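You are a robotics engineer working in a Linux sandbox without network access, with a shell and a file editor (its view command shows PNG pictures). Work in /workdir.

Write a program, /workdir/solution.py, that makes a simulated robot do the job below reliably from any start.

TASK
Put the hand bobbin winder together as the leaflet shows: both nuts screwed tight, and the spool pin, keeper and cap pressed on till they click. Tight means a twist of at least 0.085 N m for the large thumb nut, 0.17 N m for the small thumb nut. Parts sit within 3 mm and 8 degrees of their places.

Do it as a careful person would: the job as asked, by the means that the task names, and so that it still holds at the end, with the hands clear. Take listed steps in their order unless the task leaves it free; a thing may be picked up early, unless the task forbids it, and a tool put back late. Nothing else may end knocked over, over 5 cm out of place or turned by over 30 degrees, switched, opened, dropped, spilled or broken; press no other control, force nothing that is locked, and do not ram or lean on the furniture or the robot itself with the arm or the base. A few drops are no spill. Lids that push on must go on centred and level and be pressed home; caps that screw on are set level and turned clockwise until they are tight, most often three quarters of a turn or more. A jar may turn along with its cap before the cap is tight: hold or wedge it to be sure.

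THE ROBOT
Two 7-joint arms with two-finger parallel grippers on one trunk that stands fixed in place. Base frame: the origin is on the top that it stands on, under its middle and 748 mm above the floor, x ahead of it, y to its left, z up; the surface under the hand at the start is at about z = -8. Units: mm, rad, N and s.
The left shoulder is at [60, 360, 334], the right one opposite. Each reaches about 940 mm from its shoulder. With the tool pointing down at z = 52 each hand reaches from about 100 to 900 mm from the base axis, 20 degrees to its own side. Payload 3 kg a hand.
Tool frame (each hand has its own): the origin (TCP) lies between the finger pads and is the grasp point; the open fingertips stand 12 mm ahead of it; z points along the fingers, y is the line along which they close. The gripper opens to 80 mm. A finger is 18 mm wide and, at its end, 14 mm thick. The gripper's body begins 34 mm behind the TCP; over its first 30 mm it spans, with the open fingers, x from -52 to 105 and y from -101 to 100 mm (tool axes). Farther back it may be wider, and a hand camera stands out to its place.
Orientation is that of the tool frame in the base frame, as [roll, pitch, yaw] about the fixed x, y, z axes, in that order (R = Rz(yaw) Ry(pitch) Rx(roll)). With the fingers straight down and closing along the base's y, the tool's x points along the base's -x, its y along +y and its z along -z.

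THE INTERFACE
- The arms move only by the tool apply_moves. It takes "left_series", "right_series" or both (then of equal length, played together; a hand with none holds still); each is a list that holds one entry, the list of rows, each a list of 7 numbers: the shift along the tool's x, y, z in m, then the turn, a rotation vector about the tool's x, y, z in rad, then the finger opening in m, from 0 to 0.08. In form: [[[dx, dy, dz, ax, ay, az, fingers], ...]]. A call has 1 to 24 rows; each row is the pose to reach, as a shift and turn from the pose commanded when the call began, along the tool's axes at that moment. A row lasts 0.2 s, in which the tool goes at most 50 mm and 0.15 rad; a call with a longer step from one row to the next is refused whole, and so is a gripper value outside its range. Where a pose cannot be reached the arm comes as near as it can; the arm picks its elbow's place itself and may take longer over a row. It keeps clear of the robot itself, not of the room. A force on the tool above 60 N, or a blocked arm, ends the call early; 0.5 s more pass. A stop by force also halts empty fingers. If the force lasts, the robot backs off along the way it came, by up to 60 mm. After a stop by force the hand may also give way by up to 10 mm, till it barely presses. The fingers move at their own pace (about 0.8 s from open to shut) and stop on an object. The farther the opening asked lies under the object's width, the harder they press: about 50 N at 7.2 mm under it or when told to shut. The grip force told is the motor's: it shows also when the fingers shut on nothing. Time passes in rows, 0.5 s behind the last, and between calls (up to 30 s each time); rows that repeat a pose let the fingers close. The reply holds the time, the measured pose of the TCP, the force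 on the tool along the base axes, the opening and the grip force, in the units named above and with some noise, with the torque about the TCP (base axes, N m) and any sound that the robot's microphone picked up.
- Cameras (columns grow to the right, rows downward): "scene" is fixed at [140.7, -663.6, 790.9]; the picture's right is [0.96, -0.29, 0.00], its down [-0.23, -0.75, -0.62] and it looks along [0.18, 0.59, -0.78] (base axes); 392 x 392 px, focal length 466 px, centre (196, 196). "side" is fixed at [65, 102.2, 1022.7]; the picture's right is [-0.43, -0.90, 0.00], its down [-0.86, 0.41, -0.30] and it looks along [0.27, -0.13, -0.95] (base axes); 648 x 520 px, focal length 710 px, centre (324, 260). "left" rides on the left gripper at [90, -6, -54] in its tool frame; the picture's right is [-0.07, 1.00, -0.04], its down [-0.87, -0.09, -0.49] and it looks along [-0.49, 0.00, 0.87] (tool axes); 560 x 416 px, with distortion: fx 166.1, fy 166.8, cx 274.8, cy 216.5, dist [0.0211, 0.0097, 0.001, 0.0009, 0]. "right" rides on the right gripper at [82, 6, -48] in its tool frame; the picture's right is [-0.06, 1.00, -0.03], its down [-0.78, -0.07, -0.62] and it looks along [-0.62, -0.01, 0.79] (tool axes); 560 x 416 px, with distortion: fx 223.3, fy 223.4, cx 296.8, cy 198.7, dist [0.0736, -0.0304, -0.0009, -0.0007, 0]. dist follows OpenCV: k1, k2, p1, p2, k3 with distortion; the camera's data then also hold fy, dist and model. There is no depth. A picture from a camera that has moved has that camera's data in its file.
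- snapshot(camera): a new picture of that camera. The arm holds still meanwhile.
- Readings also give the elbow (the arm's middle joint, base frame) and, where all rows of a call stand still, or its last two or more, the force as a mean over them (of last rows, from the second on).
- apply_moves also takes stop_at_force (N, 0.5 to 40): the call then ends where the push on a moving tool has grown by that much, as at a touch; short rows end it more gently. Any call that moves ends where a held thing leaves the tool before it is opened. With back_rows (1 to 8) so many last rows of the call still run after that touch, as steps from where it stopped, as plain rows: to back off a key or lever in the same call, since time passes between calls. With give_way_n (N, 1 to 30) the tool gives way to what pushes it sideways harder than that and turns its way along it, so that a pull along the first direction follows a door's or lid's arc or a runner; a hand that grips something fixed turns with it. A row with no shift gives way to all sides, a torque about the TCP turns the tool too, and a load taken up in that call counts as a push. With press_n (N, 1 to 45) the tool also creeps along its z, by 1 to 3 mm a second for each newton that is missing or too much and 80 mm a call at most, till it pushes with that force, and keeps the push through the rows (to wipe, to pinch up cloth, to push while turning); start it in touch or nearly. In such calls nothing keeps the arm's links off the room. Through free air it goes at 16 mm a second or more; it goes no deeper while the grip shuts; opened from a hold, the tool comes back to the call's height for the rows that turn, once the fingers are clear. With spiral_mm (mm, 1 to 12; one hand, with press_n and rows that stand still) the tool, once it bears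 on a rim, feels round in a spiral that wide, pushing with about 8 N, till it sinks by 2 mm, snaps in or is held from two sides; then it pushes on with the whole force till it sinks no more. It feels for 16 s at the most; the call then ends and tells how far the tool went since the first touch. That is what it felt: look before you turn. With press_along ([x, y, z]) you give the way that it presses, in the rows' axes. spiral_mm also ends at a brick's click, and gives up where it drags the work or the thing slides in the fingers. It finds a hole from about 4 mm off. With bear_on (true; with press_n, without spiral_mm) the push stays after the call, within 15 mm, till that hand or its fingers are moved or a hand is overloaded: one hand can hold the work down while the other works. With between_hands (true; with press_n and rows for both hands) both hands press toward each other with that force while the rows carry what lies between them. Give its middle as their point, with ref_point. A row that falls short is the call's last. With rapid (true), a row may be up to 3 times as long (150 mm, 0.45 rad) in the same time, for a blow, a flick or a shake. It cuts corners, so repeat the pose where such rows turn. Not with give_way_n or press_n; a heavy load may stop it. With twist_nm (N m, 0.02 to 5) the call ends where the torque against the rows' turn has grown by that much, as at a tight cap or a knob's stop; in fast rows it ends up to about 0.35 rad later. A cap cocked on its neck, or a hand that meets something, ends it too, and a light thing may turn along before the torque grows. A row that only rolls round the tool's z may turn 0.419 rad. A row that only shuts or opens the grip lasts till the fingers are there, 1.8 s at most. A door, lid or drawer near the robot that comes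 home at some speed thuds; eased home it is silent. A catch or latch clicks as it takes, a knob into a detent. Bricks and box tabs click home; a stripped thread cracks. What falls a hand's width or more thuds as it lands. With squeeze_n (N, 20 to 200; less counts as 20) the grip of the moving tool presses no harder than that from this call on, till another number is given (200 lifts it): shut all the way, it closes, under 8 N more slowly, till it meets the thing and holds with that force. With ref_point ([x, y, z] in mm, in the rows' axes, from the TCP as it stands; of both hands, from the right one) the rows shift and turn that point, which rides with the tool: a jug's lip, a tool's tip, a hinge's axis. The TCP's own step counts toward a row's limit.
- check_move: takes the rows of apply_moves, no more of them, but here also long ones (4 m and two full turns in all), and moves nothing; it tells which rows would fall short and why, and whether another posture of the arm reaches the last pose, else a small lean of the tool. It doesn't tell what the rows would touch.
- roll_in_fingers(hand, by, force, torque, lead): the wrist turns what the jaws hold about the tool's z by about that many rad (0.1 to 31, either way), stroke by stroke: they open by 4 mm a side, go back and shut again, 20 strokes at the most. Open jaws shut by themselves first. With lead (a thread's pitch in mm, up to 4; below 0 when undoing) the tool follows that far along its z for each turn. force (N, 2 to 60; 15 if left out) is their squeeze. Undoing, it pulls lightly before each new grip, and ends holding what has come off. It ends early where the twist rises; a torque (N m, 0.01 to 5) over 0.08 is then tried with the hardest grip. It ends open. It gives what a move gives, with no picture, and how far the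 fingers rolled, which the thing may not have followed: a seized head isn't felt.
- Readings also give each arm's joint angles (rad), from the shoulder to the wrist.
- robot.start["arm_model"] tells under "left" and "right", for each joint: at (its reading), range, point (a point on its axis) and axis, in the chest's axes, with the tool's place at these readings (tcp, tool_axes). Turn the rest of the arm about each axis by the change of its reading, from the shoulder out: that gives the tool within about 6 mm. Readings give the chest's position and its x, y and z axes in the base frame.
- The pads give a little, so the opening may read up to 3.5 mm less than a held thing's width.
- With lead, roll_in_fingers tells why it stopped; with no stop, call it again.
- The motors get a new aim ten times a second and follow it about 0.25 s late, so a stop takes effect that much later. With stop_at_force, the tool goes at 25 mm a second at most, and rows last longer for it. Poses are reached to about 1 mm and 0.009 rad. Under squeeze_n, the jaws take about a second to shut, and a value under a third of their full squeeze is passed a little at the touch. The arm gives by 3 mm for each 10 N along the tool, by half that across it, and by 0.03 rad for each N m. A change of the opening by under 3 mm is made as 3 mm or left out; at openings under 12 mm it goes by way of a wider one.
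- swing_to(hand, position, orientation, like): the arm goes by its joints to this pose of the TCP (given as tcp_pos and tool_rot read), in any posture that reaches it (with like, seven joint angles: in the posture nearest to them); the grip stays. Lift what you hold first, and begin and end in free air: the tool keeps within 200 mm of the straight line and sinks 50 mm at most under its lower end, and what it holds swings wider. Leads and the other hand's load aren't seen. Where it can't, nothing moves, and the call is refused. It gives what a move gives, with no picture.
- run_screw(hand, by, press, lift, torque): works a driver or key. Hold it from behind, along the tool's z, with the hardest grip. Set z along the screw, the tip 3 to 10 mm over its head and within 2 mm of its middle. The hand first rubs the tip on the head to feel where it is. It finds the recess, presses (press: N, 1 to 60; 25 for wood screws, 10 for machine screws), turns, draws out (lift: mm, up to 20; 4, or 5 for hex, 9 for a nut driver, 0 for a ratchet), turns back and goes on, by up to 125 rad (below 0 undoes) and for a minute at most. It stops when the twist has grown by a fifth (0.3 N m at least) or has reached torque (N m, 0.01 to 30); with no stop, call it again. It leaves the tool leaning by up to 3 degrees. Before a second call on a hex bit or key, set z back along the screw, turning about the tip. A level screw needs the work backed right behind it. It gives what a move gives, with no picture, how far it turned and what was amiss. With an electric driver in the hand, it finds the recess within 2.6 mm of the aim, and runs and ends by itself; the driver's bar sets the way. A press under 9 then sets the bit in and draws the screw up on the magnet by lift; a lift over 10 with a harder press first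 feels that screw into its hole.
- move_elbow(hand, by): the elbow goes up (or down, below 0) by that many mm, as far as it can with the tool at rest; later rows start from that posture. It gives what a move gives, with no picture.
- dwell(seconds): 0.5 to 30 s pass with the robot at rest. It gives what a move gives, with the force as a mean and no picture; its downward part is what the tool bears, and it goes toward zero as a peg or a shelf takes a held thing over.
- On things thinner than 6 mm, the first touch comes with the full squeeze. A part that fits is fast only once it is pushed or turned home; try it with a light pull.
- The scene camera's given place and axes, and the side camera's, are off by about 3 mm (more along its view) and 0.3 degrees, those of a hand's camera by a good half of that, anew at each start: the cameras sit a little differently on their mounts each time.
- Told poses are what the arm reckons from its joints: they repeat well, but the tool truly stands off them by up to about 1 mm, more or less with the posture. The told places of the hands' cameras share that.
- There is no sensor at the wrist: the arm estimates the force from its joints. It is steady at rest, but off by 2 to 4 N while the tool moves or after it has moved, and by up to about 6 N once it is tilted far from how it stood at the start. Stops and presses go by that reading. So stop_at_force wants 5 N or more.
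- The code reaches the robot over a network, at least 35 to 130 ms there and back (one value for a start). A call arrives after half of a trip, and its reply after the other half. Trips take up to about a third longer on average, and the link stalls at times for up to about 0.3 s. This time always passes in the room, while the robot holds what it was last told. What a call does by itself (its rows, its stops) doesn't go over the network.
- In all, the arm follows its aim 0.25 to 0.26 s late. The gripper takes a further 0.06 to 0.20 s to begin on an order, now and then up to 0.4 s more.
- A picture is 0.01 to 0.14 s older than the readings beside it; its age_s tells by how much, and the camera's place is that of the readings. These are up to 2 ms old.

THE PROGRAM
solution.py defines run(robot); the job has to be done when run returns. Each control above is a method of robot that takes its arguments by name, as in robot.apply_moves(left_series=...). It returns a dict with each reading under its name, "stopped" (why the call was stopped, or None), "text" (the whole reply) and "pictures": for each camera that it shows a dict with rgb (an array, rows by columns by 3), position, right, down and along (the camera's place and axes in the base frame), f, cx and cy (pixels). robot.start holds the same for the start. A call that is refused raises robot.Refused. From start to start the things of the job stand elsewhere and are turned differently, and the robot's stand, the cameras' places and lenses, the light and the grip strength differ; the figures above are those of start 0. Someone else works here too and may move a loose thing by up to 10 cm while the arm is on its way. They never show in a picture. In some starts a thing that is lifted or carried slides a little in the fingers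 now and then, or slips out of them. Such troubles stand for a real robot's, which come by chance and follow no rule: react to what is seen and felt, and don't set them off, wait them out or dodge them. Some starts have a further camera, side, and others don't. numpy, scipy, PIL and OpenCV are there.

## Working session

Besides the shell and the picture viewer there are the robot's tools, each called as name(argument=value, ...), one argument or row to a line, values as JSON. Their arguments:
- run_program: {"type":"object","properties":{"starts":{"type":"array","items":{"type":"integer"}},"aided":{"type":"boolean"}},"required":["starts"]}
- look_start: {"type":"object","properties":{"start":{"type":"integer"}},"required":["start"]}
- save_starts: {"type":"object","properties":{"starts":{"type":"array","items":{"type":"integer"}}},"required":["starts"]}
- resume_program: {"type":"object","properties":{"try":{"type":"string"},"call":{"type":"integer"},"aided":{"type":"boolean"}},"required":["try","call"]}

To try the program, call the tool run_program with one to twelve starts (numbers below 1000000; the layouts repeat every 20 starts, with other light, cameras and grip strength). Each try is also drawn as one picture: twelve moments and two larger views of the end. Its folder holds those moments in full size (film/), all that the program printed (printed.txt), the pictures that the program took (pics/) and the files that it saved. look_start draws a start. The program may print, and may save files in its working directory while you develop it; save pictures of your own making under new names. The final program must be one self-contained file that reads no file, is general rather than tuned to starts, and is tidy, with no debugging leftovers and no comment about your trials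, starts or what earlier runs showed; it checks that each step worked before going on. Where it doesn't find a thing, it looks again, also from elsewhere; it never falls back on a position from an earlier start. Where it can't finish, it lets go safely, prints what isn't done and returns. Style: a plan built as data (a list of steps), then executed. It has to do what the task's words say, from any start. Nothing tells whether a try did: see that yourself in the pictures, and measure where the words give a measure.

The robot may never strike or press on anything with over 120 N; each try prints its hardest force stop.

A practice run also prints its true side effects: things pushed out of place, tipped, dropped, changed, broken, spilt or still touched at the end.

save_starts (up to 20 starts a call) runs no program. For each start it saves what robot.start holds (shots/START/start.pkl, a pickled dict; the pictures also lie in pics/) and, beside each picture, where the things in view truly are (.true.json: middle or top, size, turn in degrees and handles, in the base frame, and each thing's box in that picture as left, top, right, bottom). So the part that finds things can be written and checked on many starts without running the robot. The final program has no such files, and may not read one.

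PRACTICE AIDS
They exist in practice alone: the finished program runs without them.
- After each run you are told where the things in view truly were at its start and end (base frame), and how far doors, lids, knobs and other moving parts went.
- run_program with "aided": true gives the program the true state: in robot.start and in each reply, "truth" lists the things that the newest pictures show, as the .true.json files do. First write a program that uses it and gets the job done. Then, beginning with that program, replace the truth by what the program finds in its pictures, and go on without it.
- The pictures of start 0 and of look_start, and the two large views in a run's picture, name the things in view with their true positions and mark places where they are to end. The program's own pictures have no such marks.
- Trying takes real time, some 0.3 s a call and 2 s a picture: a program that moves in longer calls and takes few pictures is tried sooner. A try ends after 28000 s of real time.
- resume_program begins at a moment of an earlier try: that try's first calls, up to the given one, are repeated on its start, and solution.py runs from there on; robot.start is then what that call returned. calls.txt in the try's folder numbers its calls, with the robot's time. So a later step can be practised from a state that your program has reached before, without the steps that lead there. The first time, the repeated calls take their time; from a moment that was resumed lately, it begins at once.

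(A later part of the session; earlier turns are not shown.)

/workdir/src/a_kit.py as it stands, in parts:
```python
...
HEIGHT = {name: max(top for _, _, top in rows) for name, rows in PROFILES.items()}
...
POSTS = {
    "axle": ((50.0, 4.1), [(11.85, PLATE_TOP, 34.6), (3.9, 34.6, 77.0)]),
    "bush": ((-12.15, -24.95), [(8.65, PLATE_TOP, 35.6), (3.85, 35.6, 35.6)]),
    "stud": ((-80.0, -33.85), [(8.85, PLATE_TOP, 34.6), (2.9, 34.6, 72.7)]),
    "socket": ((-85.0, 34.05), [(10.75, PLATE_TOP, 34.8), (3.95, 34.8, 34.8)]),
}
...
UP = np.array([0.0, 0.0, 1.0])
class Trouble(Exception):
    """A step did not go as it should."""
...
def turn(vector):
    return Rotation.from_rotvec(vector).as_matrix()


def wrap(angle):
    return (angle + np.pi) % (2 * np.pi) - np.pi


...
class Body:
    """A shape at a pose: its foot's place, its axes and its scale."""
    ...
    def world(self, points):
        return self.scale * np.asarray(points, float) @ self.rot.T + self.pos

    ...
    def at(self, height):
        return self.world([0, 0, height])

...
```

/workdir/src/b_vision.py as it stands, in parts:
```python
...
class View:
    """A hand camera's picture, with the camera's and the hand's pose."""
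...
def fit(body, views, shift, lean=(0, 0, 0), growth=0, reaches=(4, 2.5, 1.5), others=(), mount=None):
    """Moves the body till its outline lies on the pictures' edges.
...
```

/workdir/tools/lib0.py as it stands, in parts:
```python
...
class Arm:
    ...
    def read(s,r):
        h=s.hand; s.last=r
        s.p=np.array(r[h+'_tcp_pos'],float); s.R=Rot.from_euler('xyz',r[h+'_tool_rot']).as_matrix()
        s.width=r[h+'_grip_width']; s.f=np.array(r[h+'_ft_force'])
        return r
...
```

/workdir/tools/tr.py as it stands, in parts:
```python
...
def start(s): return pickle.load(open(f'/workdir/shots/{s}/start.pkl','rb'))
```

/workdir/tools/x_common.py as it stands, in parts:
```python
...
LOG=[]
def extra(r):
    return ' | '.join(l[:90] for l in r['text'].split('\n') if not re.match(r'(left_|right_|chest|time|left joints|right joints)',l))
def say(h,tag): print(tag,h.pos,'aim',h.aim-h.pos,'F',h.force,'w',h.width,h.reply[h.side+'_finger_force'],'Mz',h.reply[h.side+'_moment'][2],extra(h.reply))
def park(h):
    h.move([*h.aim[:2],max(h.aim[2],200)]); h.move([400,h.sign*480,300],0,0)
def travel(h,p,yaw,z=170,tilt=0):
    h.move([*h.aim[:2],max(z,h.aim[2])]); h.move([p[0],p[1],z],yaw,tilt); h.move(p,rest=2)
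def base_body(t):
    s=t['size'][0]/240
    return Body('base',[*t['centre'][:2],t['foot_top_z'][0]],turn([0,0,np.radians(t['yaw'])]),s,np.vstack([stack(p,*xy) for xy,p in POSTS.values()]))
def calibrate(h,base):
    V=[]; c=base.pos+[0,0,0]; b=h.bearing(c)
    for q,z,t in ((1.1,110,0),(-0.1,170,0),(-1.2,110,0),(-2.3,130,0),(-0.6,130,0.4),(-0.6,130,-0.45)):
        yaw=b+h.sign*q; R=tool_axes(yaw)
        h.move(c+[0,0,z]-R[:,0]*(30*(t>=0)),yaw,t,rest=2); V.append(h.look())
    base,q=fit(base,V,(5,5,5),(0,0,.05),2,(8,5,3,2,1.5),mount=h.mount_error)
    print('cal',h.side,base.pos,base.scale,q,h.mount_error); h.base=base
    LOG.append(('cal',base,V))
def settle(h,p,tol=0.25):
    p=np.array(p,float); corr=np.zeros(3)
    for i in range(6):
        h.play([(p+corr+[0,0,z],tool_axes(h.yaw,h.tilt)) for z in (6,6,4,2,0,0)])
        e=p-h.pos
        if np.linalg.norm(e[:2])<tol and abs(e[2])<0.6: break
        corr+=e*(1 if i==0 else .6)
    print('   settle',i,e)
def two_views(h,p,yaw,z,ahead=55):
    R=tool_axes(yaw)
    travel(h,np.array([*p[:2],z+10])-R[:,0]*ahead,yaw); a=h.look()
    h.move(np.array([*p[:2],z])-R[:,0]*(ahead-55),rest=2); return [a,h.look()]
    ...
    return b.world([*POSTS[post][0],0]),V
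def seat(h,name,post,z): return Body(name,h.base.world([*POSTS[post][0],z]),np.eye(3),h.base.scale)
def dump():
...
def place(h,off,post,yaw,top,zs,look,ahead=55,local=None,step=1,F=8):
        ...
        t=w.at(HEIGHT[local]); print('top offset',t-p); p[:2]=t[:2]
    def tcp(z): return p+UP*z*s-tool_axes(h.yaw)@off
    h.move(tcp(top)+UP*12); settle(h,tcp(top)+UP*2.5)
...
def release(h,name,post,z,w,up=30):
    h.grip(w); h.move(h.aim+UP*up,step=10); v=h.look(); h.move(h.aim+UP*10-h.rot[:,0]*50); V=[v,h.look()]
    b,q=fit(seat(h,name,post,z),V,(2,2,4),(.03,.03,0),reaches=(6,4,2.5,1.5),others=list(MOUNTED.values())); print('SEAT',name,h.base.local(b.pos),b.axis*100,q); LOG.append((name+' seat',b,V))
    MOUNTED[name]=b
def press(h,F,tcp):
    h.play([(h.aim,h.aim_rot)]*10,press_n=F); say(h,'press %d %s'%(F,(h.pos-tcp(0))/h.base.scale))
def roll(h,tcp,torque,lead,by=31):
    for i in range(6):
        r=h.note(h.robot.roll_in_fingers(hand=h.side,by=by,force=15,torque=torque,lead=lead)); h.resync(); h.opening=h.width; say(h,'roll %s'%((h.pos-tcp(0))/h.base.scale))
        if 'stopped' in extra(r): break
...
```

```bash
cd /workdir
cat > src/c_hand.py <<'E'
# --------------------------------------------------------------------------- the arms

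FINGERS_DOWN = np.diag([-1.0, 1.0, -1.0])
WIDE_OPEN = 80.0


def tool_axes(yaw, tilt=0.0):
    """At yaw 0 the camera is on the robot's side; a tilt swings the fingers away from it."""
    return turn([0, 0, yaw]) @ turn([0, -tilt, 0]) @ FINGERS_DOWN


class ArmModel:
    """The arm's kinematics, to choose postures and to tell what it reaches."""
    MARGIN = np.array([0.15, 0.1, 0.15, 0.06, 0.15, 0.12, 0.12])

    def __init__(self, start, side):
        model = start["arm_model"][side]
        origin, axes = np.array(start["chest position"]), np.array(start["chest axes"])
        self.sign = 1 if side == "left" else -1
        self.points, self.axes = np.array(model["point"]) @ axes + origin, np.array(model["axis"]) @ axes
        self.tcp, self.tool = np.array(model["tcp"]) @ axes + origin, (np.array(model["tool_axes"]) @ axes).T
        self.rest = np.array(model["at"])
        self.low, self.high = np.array(model["range"]).T + [self.MARGIN, -self.MARGIN]
        self.low[3] = 0.95

    def bearing(self, pos):
        return np.arctan2(pos[1] - self.points[0, 1], pos[0] - self.points[0, 0])

    def forward(self, joints):
        """The tool's place and axes, and the Jacobian."""
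        rot, shift, points, axes = np.eye(3), np.zeros(3), [], []
        for point, axis, step in zip(self.points, self.axes, turn(self.axes * (joints - self.rest)[:, None])):
            points.append(rot @ point + shift)
            axes.append(rot @ axis)
            shift, rot = shift + rot @ (point - step @ point), rot @ step
        pos = rot @ self.tcp + shift
        return pos, rot @ self.tool, np.c_[np.cross(axes, pos - np.array(points)) / 400, axes].T

    def posture(self, pos, yaw, tilt):
        """Joint angles, with the elbow up, that reach a pose; None if there are none."""
        bearing = self.bearing(pos)
        joints = np.array([-self.sign * bearing, 0.3, 0, 2.2, 0, 0.65, self.sign * (yaw - bearing)])
        goal = tool_axes(yaw, tilt)
        for _ in range(25):
            here, rot, jacobian = self.forward(joints)
            error = np.r_[(pos - here) / 400, Rotation.from_matrix(goal @ rot.T).as_rotvec()]
            if np.linalg.norm(error) < 2e-3:
                return joints if (joints > self.low).all() and (joints < self.high).all() else None
            jacobian[:, 2] = 0
            step = jacobian.T @ np.linalg.solve(jacobian @ jacobian.T + 1e-3 * np.eye(6), error)
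            joints += step * min(1, 0.6 / abs(step).max())
        return None


class Hand:
    """One arm with its gripper and camera. It keeps track of the commanded pose, its aim."""

    def __init__(self, robot, side):
        self.robot, self.side = robot, side
        self.arm = ArmModel(robot.start, side)
        self.mount_error = np.zeros(6)
        self.note(robot.start)
        self.opening = min(self.width, WIDE_OPEN)
        self.yaw = self.arm.bearing(self.pos) + self.arm.sign * self.joints[6]
        self.resync()

    def note(self, reply):
        self.reply = reply
        self.pos = np.array(reply[self.side + "_tcp_pos"], float)
        self.rot = Rotation.from_euler("xyz", reply[self.side + "_tool_rot"]).as_matrix()
        self.force = np.array(reply[self.side + "_ft_force"], float)
        self.width = reply[self.side + "_grip_width"]
        self.joints = np.array(reply[self.side + "_joint angles"])
        return reply

    def resync(self):
        """Takes the measured pose for the aim, after a call that chose its own way."""
        self.aim, self.aim_rot = self.pos.copy(), self.rot.copy()
        self.yaw += wrap(np.arctan2(-self.rot[0, 1], self.rot[1, 1]) - self.yaw)
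        self.tilt = np.arctan2(-self.rot[2, 0], -self.rot[2, 2])

    def play(self, poses, **options):
        """Goes through poses (place, axes), one a row."""
        while poses:
            part, poses = poses[:20], poses[20:]
            rows = [[*((pos - self.aim) @ self.aim_rot / 1000),
                     *Rotation.from_matrix(self.aim_rot.T @ rot).as_rotvec(), self.opening / 1000]
                    for pos, rot in part]
            series = {self.side + "_series": [np.array(rows).tolist()]}
            reply = self.note(self.robot.apply_moves(**series, **options))
            self.aim, self.aim_rot = part[-1]
            if reply["stopped"] or "press_n" in options or np.linalg.norm(self.aim - self.pos) > 20:
                self.resync()
                break
        return reply

    def move(self, pos, yaw=None, tilt=None, step=30.0, rest=0, **options):
        """Goes in a straight line, by step mm a row."""
        pos = np.array(pos, float)
        angles = np.array([self.yaw, self.tilt])
        swing = np.array([self.yaw if yaw is None else yaw, self.tilt if tilt is None else tilt]) - angles
        count = int(np.ceil(max(np.linalg.norm(pos - self.aim) / step, np.linalg.norm(swing) / 0.13, 1)))
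        poses = [(self.aim + t * (pos - self.aim), tool_axes(*(angles + t * swing)))
                 for t in np.linspace(0, 1, count + 1)[1:]]
        self.yaw, self.tilt = angles + swing
        return self.play(poses + poses[-1:] * rest, **options)

    def swing(self, pos, yaw, tilt):
        """Goes to a pose in free air by the joints, which also sets the elbow upright."""
        like = self.arm.posture(pos, yaw, tilt)
        if like is None:
            raise Trouble("a pose is out of reach")
        self.note(self.robot.swing_to(
            hand=self.side, position=np.array(pos, float).tolist(), like=like.tolist(),
            orientation=Rotation.from_matrix(tool_axes(yaw, tilt)).as_euler("xyz").tolist()))
        self.yaw = yaw
        self.resync()

    def grip(self, opening, **options):
        self.opening = float(np.clip(opening, 0, WIDE_OPEN))
        return self.play([(self.aim, self.aim_rot)] * 3, **options)

    def look(self):
        picture = self.robot.snapshot(camera=self.side)["pictures"][self.side]
        return View(picture, self.pos, self.rot, self.width, self.mount_error)


E
python3 - <<'E'
s=open('tools/x_common.py').read()
a=s.index('def park'); b=s.index('def base_body')
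s=s[:a]+'''def park(h):
    h.move([*h.aim[:2],max(h.aim[2],200)]); h.swing(np.array([360,h.arm.sign*620,280]),h.arm.sign*0.3,0)
def travel(h,p,yaw,z=190,tilt=0):
    h.move([*h.aim[:2],max(z,h.aim[2])]); t=h.reply['time']; h.swing(np.array([p[0],p[1],z]),yaw,tilt); print('   swing',round(h.reply['time']-t,1),h.pos-[p[0],p[1],z],h.joints,extra(h.reply)); h.move(p,yaw,tilt,rest=2)
'''+s[b:]
s=s.replace('h.bearing','h.arm.bearing').replace('h.sign*q','h.arm.sign*q')
a=s.index('def two_views'); b=s.index('def seat')
s=s[:a]+'''def two_views(h,p,yaw,z,ahead=55,tilt=0):
    R=tool_axes(yaw)
    travel(h,np.array([*p[:2],z+10])-R[:,0]*ahead,yaw,tilt=tilt); a=h.look()
    h.move(np.array([*p[:2],z])-R[:,0]*(ahead-55),rest=2); return [a,h.look()]
def pick(h,t,yaw,tip,r,sq=200,tilt=0,again=True):
    s=h.base.scale; name=t['name']
    b=Body(name,[*t['centre'][:2],t['foot_top_z'][0]],np.eye(3),s)
    h.opening=80
    V=two_views(h,b.pos,yaw,max(b.pos[2]+HEIGHT[name]*s+25,h.base.pos[2]+55),tilt=tilt)
    b,q=fit(b,V,(3,3,2)); print(name,b.pos,round(q,2)); LOG.append((name,b,V))
    if q<0.3:
        assert again
        h.move(h.aim+UP*120)
        tt=[u for u in h.robot.snapshot(camera=h.side)['truth'] if u['name']==name]
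        return pick(h,min(tt,key=lambda u:np.linalg.norm(np.array(u['centre'])-t['centre'])),yaw,tip,r,sq,tilt,False)
    h.grip(2*r*s+10)
    g=b.at(tip)+UP*(9*np.cos(tilt)+9*abs(np.sin(tilt)))-h.rot[:,2]*3
    h.move(g+UP*6,step=10); settle(h,g)
    h.grip(0,squeeze_n=sq); say(h,'gripped')
    off=(b.pos-h.pos)@h.rot; off[1]=0
    h.move(h.aim+UP*25,step=8,rest=1)
    v=h.look(); hb=replace(b,pos=h.pos+h.rot@off); hb2,q=fit(hb,[v],(1,1,.01)); print('inhand',(hb2.pos-hb.pos)@h.rot,round(q,2)); LOG.append((name+' held',hb2,[v]))
    h.gt=tilt
    return off
def target(h,post,yaw,z,others,ahead=55):
    p=h.base.world([*POSTS[post][0],0])
    V=two_views(h,p,yaw,z,ahead,h.gt)
    b,q=fit(h.base,V,(2,2,.5),(0,0,.02),others=others); h.base=b; LOG.append((post,b,V))
    print('target',post,b.world([*POSTS[post][0],0])-p,round(q,2))
    return b.world([*POSTS[post][0],0]),V
'''+s[b:]
s=s.replace('tool_axes(h.yaw)@off','tool_axes(yaw,h.gt)@off')
s=s.replace("print(tag,h.pos,'aim',h.aim-h.pos,'F',h.force,'w',h.width,h.reply[h.side+'_finger_force'],'Mz',h.reply[h.side+'_moment'][2],extra(h.reply))","print(tag,'dz %.1f'%(h.aim-h.pos)[2],'F',h.force,'w',h.width,h.reply[h.side+'_finger_force'],extra(h.reply))").replace("l[:90] for l in","re.sub(r' in row.*force on the tool changed.*',' by force',l)[:200] for l in")
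open('tools/x_common.py','w').write(s)
E
cat > tools/x2.py <<'E'
def main(robot):
    T={t['name']:t for t in robot.start['truth']}
    discs=[t for t in robot.start['truth'] if t['name']=='tension disc']
    L,R=Hand(robot,'left'),Hand(robot,'right')
    base=base_body(T['winder base'])
    park(R); L.swing(np.array([400,100,300]),0,0); calibrate(L,base); park(L); R.swing(np.array([400,-100,300]),0,0); calibrate(R,base); h=R
    off=pick(h,T['crank wheel'],0.3,16,13); place(h,off,'axle',0.9,77,(40,30),135,75,step=2); release(h,'crank wheel','axle',35,40,50)
    off=pick(h,T['large thumb nut'],0,3,14.7,tilt=-0.42); tcp=place(h,off,'axle',1.5,77,(75,70),120); h.grip(40); h.gt=0; off[:]=[0,0,18]; h.move(tcp(73),tilt=0); settle(h,tcp(73)); roll(h,tcp,0.12,1.25); release(h,'large thumb nut','axle',65,45)
    off=pick(h,T['drive spindle'],1.5,33,9); place(h,off,'bush',2.0,36,(33,22,16),125); release(h,'drive spindle','bush',21,30,45)
    park(R); h=L
    off=pick(h,T['long-arm bobbin'],0,1.5,12.5,tilt=-0.35); place(h,off,'bush',-1.1,87,(84,70,62),125,local='drive spindle'); release(h,'long-arm bobbin','bush',67,35,40)
    off=pick(h,T['bobbin keeper'],0,3,8); tcp=place(h,off,'bush',-1.1,87,(85,83,81,79,76),125,local='drive spindle')
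    for F in (10,15,20,30,42): press(h,F,tcp)
    release(h,'bobbin keeper','bush',78,30)
    for i,d in enumerate(discs):
        off=pick(h,d,-1.5,-1.5,17); place(h,off,'stud',-1.5,73,(70,30),125,step=2); release(h,'tension disc','stud',35+5*i,42,60)
    park(L); h=R
    off=pick(h,T['tension spring'],0,3,7.5,20,tilt=-.1); place(h,off,'stud',1.5,73,(70,60),125,step=2); release(h,'tension spring','stud',45,25,45)
    park(R); h=L
    off=pick(h,T['small thumb nut'],-1,4,12.5); tcp=place(h,off,'stud',-1.5,73,(71,69,67,62),125); roll(h,tcp,0.22,1.0,12.5); release(h,'small thumb nut','stud',61,40)
    park(h)
E
cat src/a_kit.py src/b_vision.py src/c_hand.py tools/x_common.py tools/x2.py > solution.py
```

```text
(no output)
```

run_program(
  starts=[0],
  aided=true,
)

```text
start 0: the program ran to its end; ended at 824 s after 357 calls; force stops 0; side effects: none; picture: runs/008_start0/film.png
truly, at the start (base frame, mm): crank wheel middle [407.0, -228.0, 18.0], turned -138.0 degrees; drive spindle middle [514.0, 28.0, 32.0], turned 117.0 degrees; long-arm bobbin middle [312.0, 328.0, 6.0], turned -178.0 degrees; tension disc middle [390.0, 201.0, 14.0], turned -95.0 degrees; tension disc middle [398.0, 266.0, 14.0], turned -110.0 degrees; tension spring middle [372.0, -394.0, 8.0], turned 97.0 degrees; large spool middle [463.0, 53.0, 30.0], turned -29.0 degrees; large thumb nut middle [297.0, -402.0, 8.0], turned 39.0 degrees; bobbin keeper middle [320.0, 147.0, 8.0], turned 4.0 degrees; small thumb nut middle [305.0, -222.0, 8.0], turned -100.0 degrees; spool pin middle [536.0, 250.0, 7.0], turned -76.0 degrees; spool cap middle [442.0, -392.0, 9.0], turned 42.0 degrees; bobbin winder leaflet middle [636.0, -60.0, 124.0], turned -97.0 degrees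; project board middle [363.0, -39.0, 5.0], turned -96.0 degrees; winder base middle [331.0, -35.0, 37.0], turned -96.0 degrees
truly, at the end (base frame, mm): crank wheel middle [329.0, -81.0, 51.0], turned 116.0 degrees; drive spindle middle [308.0, -21.0, 52.0], turned 147.0 degrees; long-arm bobbin middle [308.0, -21.0, 68.0], turned 115.0 degrees; tension disc middle [307.0, 42.0, 36.0], turned -94.0 degrees; tension disc middle [306.0, 43.0, 40.0], turned -109.0 degrees; tension spring middle [306.0, 41.0, 50.0], turned -171.0 degrees; large spool middle [463.0, 53.0, 30.0], turned -29.0 degrees; large thumb nut middle [329.0, -81.0, 68.0], turned -16.0 degrees; bobbin keeper middle [308.0, -21.0, 81.0], turned -57.0 degrees; small thumb nut middle [306.0, 43.0, 64.0], turned 93.0 degrees; spool pin middle [535.0, 249.0, 7.0], turned -76.0 degrees; spool cap middle [442.0, -393.0, 9.0], turned 42.0 degrees; laundry tub middle [460.0, -960.0, 26.0], turned -92.0 degrees
 49.6 
down 30 [ 0.72 -0.45 34.81] dz 0.0 F [ 2.  -2.4 -1.4] w 30.0 50.2 stopped by force
SEAT tension disc [-77.54 -31.97  32.2 ] [-0.44 -1.73 99.98] 0.7574675679206848
   swing 1.7 [ 0.31  0.36 -0.1 ] [ 0.41 -0.28 -0.01  2.79  0.    0.62 -1.09] 
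tension disc [398.27 265.46  12.56] 0.9
   settle 1 [-0.03 -0.14 -0.23]
gripped dz -0.3 F [ 2.  -0.8 -0.9] w 30.0 50.0 
inhand [-0.05  0.19 -0.  ] 0.61
   swing 1.9 [-0.12 -0.48 -0.3 ] [ 0.96 -0.05  0.02  2.55 -0.    0.65 -0.52] 
target stud [0.16 0.05 0.24] 0.88
   settle 3 [ 0.19 -0.07 -0.01]
down 70 [-0.09 -0.03 69.77] dz -0.2 F [ 0.9 -1.1 -0.6] w 30.0 49.5 
down 30 [-0.2  -0.24 40.63] dz 0.0 F [ 1.1 -1.3  1.4] w 30.0 49.9 stopped by force
SEAT tension disc [-79.   -33.84  38.22] [-1.04 -3.59 99.93] 0.6402770280838013
   swing 1.8 [ 0.   0.5 -0.2] [-0.09 -0.24 -0.    2.74 -0.02  0.75 -0.08] 
tension spring [ 371.86 -394.08    0.75] 0.72
   settle 0 [-0.14  0.12 -0.23]
gripped dz -0.1 F [-0.4  0.3  0.6] w 13.4 14.8 
inhand [-0.42  0.24 -0.04] 0.7
   swing 2.8 [0.43 0.48 0.5 ] [ 1.03  0.16  0.05  2.24 -0.07  0.83 -0.38] 
target stud [ 0.21 -0.15  0.08] 0.85
   settle 1 [ 0.02 -0.14  0.01]
down 70 [ 0.2   0.37 70.08] dz 0.3 F [0.2 1.1 0.2] w 13.2 19.3 
down 60 [-0.12 -0.06 59.94] dz 0.5 F [-0.6 -0.6  0.3] w 13.2 19.5 
SEAT tension spring [-80.16 -33.29  43.79] [ 4.16  0.54 99.91] 0.5440098643302917
   swing 4.6 [0.08 0.18 0.2 ] [ 1.18  0.56 -0.02  1.63  0.01  0.94  0.15] 
small thumb nut [ 305.23 -222.88    1.69] 0.85
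   settle 2 [-0.19  0.11  0.09]
gripped dz 0.1 F [ 1.5 -1.1 -0.2] w 22.3 49.8 
inhand [-0.75  0.17  0.  ] 0.86
   swing 1.8 [ 0.31 -0.13 -0.3 ] [ 0.97 -0.05  0.    2.55  0.    0.64 -0.52] 
target stud [ 0.   -0.12 -0.15] 0.89
   settle 5 [-0.18 -0.27 -0.09]
down 71 [-0.45 -0.78 71.04] dz -0.8 F [ 1.2 -0.7  0.5] w 22.3 49.8 
down 69 [-0.23 -0.68 68.56] dz -0.3 F [ 0.9 -1.7  0. ] w 22.3 50.2 
down 67 [-0.88 -0.57 66.62] dz 0.0 F [-0.7 -0.3 -2.8] w 22.3 50.0 stopped by force
roll [-1.1   0.4  65.22] dz 0.0 F [ 2.3 -0.7 -0.8] w 35.8 0.0 fingers rolled: 12.497 | strokes: 5
roll [-1.31  0.3  62.95] dz 0.0 F [ 2.1 -0.8 -1.1] w 35.5 0.1 fingers rolled: 12.497 | strokes: 5
roll [-1.85  0.51 62.63] dz 0.0 F [ 1.  -2.4 -1.6] w 35.5 0.0 fingers rolled: 12.497 | strokes: 5
roll [-2.18  0.4  64.35] dz 0.0 F [ 1.7 -1.2 -0.2] w 36.0 0.1 fingers rolled: 2.618 | strokes: 4 | stopped: the twist at the wrist rose to the torque asked for
SEAT small thumb nut [-79.82 -35.71  60.48] [ 1.72 -0.44 99.98] 0.8269463777542114
```

```bash
cd /workdir; head -c -2300 runs/008*/printed.txt | grep -v -E "^(lifted|off|   settle|target)" | uniq | head -70
```

```text
cal left [330.98 -35.31   1.68] 0.9267543482093245 0.8775176405906677 [-0.46 -2.23  2.62  0.11 -0.1  -0.03]
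cal right [330.74 -35.03   0.82] 0.9272504129092554 0.8145164251327515 [ 0.47 -0.28 -0.82 -0.15  0.24  0.07]
   swing 1.7 [ 0.26 -0.25  0.1 ] [ 0.37 -0.12 -0.01  2.63 -0.    0.63  0.06] 
crank wheel [ 407.46 -228.05    0.5 ] 0.79
gripped dz -0.5 F [-0.4 -0.6  1.2] w 23.5 49.7 
inhand [-0.12  0.05 -0.  ] 0.63
   swing 2.3 [ 0.08 -0.83  0.3 ] [ 0.76 -0.03  0.06  2.51 -0.    0.65 -0.08] 
down 40 [ 0.21 -0.14 39.85] dz 0.3 F [ 0.2  2.2 -1.3] w 23.5 50.3 
down 30 [-0.44  0.62 34.57] dz 0.0 F [ 0.6 -0.2 -2.1] w 23.5 50.4 stopped by force
SEAT crank wheel [49.82  3.88 34.96] [ -0.08   0.34 100.  ] 0.7876250147819519
   swing 2.3 [-0.1 -0.1 -0.1] [-0.11 -0.28 -0.    2.74 -0.05  1.1  -0.09] 
large thumb nut [ 297.31 -402.14   -0.26] 0.67
gripped dz -0.4 F [-2.9  1.4  1.5] w 25.9 49.8 
inhand [-0.64  0.16 -0.29] 0.64
   swing 2.6 [-0.23  0.2  -0.1 ] [ 0.82  0.07  0.14  2.35 -0.25  1.11 -0.38] 
down 75 [-0.18 -0.27 79.22] dz 0.0 F [-0.6  2.7 -0.2] w 25.7 49.6 stopped by force
roll [-0.3  -0.18 67.97] dz 0.0 F [-0.3  0.1  0.3] w 41.3 0.0 fingers rolled: 18.151 | strokes: 7
roll [-0.19 -0.07 64.3 ] dz 0.0 F [-1.2  0.4 -0.5] w 41.3 0.0 fingers rolled: 15.708 | strokes: 6
roll [-0.73 -0.29 63.76] dz 0.0 F [ 0.2  0.7 -0.7] w 41.3 0.0 fingers rolled: 5.445 | strokes: 4 | stopped: the twist at the wrist rose to the torque asked for
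SEAT large thumb nut [50.39  3.68 65.48] [ -0.07  -0.76 100.  ] 0.7178395986557007
   swing 2.6 [-0.29  0.04  0.1 ] [ 0.74  0.43  0.04  1.86 -0.02  0.86 -0.72] 
drive spindle [513.44  28.14  -0.  ] 0.82
gripped dz 0.0 F [-0.5  0.6  0.3] w 15.4 50.1 
inhand [-0.68 -0.15  0.  ] 0.65
   swing 1.6 [-0.01  0.43  0.2 ] [ 0.95 -0.05  0.09  2.55  0.01  0.65 -0.96] 
down 33 [ 0.34  0.21 32.9 ] dz 0.0 F [-0.5  0.4  0.1] w 15.4 50.1 
down 22 [ 0.12  0.32 22.11] dz -0.2 F [-0.7 -0.2 -0.8] w 15.4 50.0 
down 16 [ 0.12  0.32 21.79] dz 0.0 F [ 0.2  0.5 -0.9] w 15.4 49.8 stopped by force
SEAT drive spindle [-12.04 -25.48  21.83] [  0.08  -0.37 100.  ] 0.7173580527305603
   swing 2.0 [ 0.3 -0.3 -0.7] [ 0.08 -0.28  0.01  2.75  0.04  1.03  0.07] 
long-arm bobbin [313.24 327.56   1.95] 0.85
gripped dz -0.6 F [ 1.9 -1.1 -0.1] w 22.1 49.9 
inhand [0.09 0.08 0.03] 0.69
   swing 2.2 [ 0.08 -0.27  0.  ] [ 1.    0.27  0.02  2.06 -0.03  1.17 -0.07] 
local drive spindle [-11.39 -24.42  20.85] [-1.13  1.32 99.98] 0.8631951808929443
top offset [-0.28  0.05 80.51]
down 84 [ 0.26  0.17 83.85] dz 0.3 F [ 2.1 -0.6  0.3] w 22.1 50.4 
down 70 [ 0.04  0.17 70.25] dz -0.1 F [ 1.9 -1.9 -0.2] w 22.1 49.7 
down 62 [ 0.26 -0.69 67.44] dz 0.0 F [ 3.  -2.5 -1. ] w 22.1 50.1 stopped by force
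SEAT long-arm bobbin [-12.7  -25.2   68.27] [ 1.78 -0.85 99.98] 0.7738849520683289
   swing 1.8 [ 0.   0.3 -0.1] [ 0.59 -0.25  0.    2.77  0.    0.62  0.59] 
bobbin keeper [321.08 147.25   0.94] 0.86
gripped dz -0.4 F [ 2.4 -1.6  0.3] w 12.0 50.1 
inhand [-0.27  0.17 -0.  ] 0.76
   swing 1.7 [-0.06 -0.03  0.3 ] [ 1.    0.1   0.    2.35  0.    0.69 -0.1 ] 
local drive spindle [-11.84 -24.51  21.06] [ -0.55   0.64 100.  ] 0.854708731174469
top offset [ 0.04  0.06 80.71]
down 85 [ 0.29  0.39 84.57] dz 0.4 F [ 1.5 -1.  -1.3] w 13.9 49.7 
down 83 [ 0.18  0.28 82.63] dz 0.3 F [ 1.7 -0.5 -0.9] w 13.9 49.9 
down 81 [ 0.29  0.17 80.8 ] dz 0.2 F [ 1.1 -0.1 -0.1] w 13.9 50.2 
down 79 [ 0.18  0.17 78.86] dz 0.1 F [ 0.2 -0.7  0.7] w 13.9 50.0 
down 76 [ 0.39 -0.37 78.86] dz 0.0 F [ 0.5 -1.3  0.9] w 13.9 50.0 stopped by force
press 10 [ 0.61 -0.91 78.64] dz 0.0 F [ 0.3 -0.7  9.8] w 13.9 50.4 
press 15 [ 0.39 -0.69 77.56] dz 0.0 F [-0.5  0.6 14.5] w 13.9 50.1 heard: snap
press 20 [ 0.5  -1.02 77.56] dz 0.0 F [-1.4  2.2 19.8] w 13.9 50.0 
press 30 [ 1.04 -2.09 77.56] dz 0.0 F [-2.2  2.  27.7] w 13.9 49.8 
press 42 [ 2.55 -4.47 77.34] dz 0.0 F [-2.   2.4 42.1] w 13.7 50.4 
SEAT bobbin keeper [-11.82 -24.24  77.82] [ -0.08  -0.01 100.  ] 0.8693214654922485
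   swing 1.9 [ 0.31  0.06 -0.2 ] [ 0.56 -0.2   0.01  2.72  0.01  0.62 -0.93] 
tension disc [390.67 200.96  13.01] 0.86
gripped dz -0.4 F [ 0.7 -1.3 -0.7] w 30.0 50.3 
inhand [0.4  0.32 0.  ] 0.71
   swing 1.8 [-0.69 -0.52 -0.1 ] [ 0.95 -0.05  0.02  2.55  0.    0.65 -0.53] 
down 70 [ 0.18 -0.12 69.44] dz 0.1 F [ 1.8 -1.6 -0.5] w 30.0 49.6 
down 30 [ 0.72 -0.45 34.81] dz 0.0 F [ 2.  -2.4 -1.4] w 30.0 50.2 stopped by force
SEAT tension disc [-77.54 -31.97  32.2 ] [-0.44 -1.73 99.98] 0.7574675679206848
   swing 1.7 [ 0.31  0.36 -0.1
```

```bash
cd /workdir && ls -la . src tools runs && cat src/a_kit.py
```

```text
.:
total 68
drwxr-xr-x  9 agent agent  4096 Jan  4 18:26 .
drwxr-xr-x 22 root  root   4096 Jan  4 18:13 ..
drwxr-xr-x  2 agent agent  4096 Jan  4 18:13 pics
drwxr-xr-x  9 agent agent  4096 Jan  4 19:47 runs
drwxr-xr-x 22 agent agent  4096 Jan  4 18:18 shots
-rw-r--r--  1 agent agent 26185 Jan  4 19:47 solution.py
drwxr-xr-x  2 agent agent  4096 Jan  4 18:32 src
drwxr-xr-x  3 agent agent  4096 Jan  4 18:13 start0
drwxr-xr-x  2 agent agent  4096 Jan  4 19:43 tools
drwxr-xr-x  2 agent agent  4096 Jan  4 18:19 v

runs:
total 36
drwxr-xr-x 9 agent agent 4096 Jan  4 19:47 .
drwxr-xr-x 9 agent agent 4096 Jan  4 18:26 ..
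drwxr-xr-x 4 agent agent 4096 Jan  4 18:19 002_start4
drwxr-xr-x 4 agent agent 4096 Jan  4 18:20 003_start4
drwxr-xr-x 4 agent agent 4096 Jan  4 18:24 004_start24
drwxr-xr-x 4 agent agent 4096 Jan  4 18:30 005_start24
drwxr-xr-x 4 agent agent 4096 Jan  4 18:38 006_start4
drwxr-xr-x 3 agent agent 4096 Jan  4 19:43 007_start0
drwxr-xr-x 4 agent agent 4096 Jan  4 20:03 008_start0

src:
total 32
drwxr-xr-x 2 agent agent 4096 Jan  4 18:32 .
drwxr-xr-x 9 agent agent 4096 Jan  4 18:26 ..
-rw-r--r-- 1 agent agent 3195 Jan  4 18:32 a_kit.py
-rw-r--r-- 1 agent agent 9948 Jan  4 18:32 b_vision.py
-rw-r--r-- 1 agent agent 6089 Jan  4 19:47 c_hand.py

tools:
total 72
drwxr-xr-x 2 agent agent 4096 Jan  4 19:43 .
drwxr-xr-x 9 agent agent 4096 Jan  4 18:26 ..
-rw-r--r-- 1 agent agent  592 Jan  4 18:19 cam.py
-rw-r--r-- 1 agent agent  922 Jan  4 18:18 e1.py
-rw-r--r-- 1 agent agent  784 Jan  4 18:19 e2.py
-rw-r--r-- 1 agent agent 1598 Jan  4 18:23 e3.py
-rw-r--r-- 1 agent agent 1131 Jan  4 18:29 e4.py
-rw-r--r-- 1 agent agent 2247 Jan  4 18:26 fitbase.py
-rw-r--r-- 1 agent agent 2894 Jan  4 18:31 fitparts.py
-rw-r--r-- 1 agent agent 1084 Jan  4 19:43 ik0.py
-rw-r--r-- 1 agent agent 1656 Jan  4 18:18 lib0.py
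-rw-r--r-- 1 agent agent  348 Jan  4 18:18 tr.py
-rw-r--r-- 1 agent agent 5802 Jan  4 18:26 vis0.py
-rw-r--r-- 1 agent agent 1590 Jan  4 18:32 x1.py
-rw-r--r-- 1 agent agent 1798 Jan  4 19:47 x2.py
-rw-r--r-- 1 agent agent 5155 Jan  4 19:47 x_common.py
"""Puts the hand bobbin winder together. Units: mm, rad, N, s."""
import re
from dataclasses import dataclass, field, replace

import cv2
import numpy as np
from scipy.optimize import least_squares
from scipy.spatial.transform import Rotation

# --------------------------------------------------------------------------- the kit
# Shapes are stacks of upright cylinders (radius, bottom, top) at nominal size; one of no
# height is a ring drawn on a face, such as the mouth of a bore. The scale is measured.

PROFILES = {
    "crank wheel": [(54.6, 1, 11.8), (13, 11.8, 30), (4.2, 30, 30), (50.9, 11.8, 11.8)],
    "large thumb nut": [(14.65, 2.5, 14), (4.2, 14, 14)],
    "drive spindle": [(3, 0, 15.3), (13, 15.3, 24.6), (9, 24.6, 45.7), (3, 45.7, 66)],
    "long-arm bobbin": [(12.4, 0.2, 1.2), (11.6, 1.2, 10.2), (12.4, 10.2, 11.2), (4.1, 11.2, 11.2)],
    "bobbin keeper": [(8, 0.8, 14.3)],
    "tension disc": [(17, 1, 4.9), (4.2, 4.9, 4.9)],
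    "tension spring": [(7.2, 1.5, 15.6)],
    "small thumb nut": [(12.55, 4, 14), (3.2, 14, 14)],
    "spool pin": [(3.9, 0, 13), (18.7, 13, 22.7), (3, 22.7, 98.5)],
    "large spool": [(20, 0.5, 62), (3.9, 62, 62)],
    "spool cap": [(16, 1.5, 3), (8.9, 3, 17), (3.1, 17, 17)],
    "holder": [(11, 0.5, 18.5), (4, 18.5, 18.5)],
}
HEIGHT = {name: max(top for _, _, top in rows) for name, rows in PROFILES.items()}
RADIUS = {name: max(r for r, _, _ in rows) for name, rows in PROFILES.items()}

# The base, in its own frame: x along it toward the wheel, z up from the board.
PLATE_HALF, PLATE_CORNER, PLATE_TOP = (119.7, 65.8), 14.5, 21.0
POSTS = {
    "axle": ((50.0, 4.1), [(11.85, PLATE_TOP, 34.6), (3.9, 34.6, 77.0)]),
    "bush": ((-12.15, -24.95), [(8.65, PLATE_TOP, 35.6), (3.85, 35.6, 35.6)]),
    "stud": ((-80.0, -33.85), [(8.85, PLATE_TOP, 34.6), (2.9, 34.6, 72.7)]),
    "socket": ((-85.0, 34.05), [(10.75, PLATE_TOP, 34.8), (3.95, 34.8, 34.8)]),
}
BOARD_THICKNESS, PEG_HEIGHT = 10.0, 12.0

UP = np.array([0.0, 0.0, 1.0])


class Trouble(Exception):
    """A step did not go as it should."""


def unit(v):
    return v / np.maximum(np.linalg.norm(v, axis=-1, keepdims=True), 1e-9)


def turn(vector):
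    return Rotation.from_rotvec(vector).as_matrix()


def wrap(angle):
    return (angle + np.pi) % (2 * np.pi) - np.pi


def stack(profile, x=0.0, y=0.0, z=0.0):
    """Rows (x, y, radius, bottom, top) of a profile that stands at x, y, z."""
    return np.array([(x, y, r, z + low, z + high) for r, low, high in profile], float)


@dataclass
class Body:
    """A shape at a pose: its foot's place, its axes and its scale."""
    name: str
    pos: np.ndarray
    rot: np.ndarray
    scale: float
    rows: np.ndarray = None

    def __post_init__(self):
        self.pos = np.array(self.pos, float)
        if self.rows is None:
            self.rows = stack(PROFILES[self.name])

    def world(self, points):
        return self.scale * np.asarray(points, float) @ self.rot.T + self.pos

    def local(self, points):
        return (np.asarray(points, float) - self.pos) @ self.rot / self.scale

    def at(self, height):
        return self.world([0, 0, height])

    @property
    def axis(self):
        return self.rot[:, 2]
```

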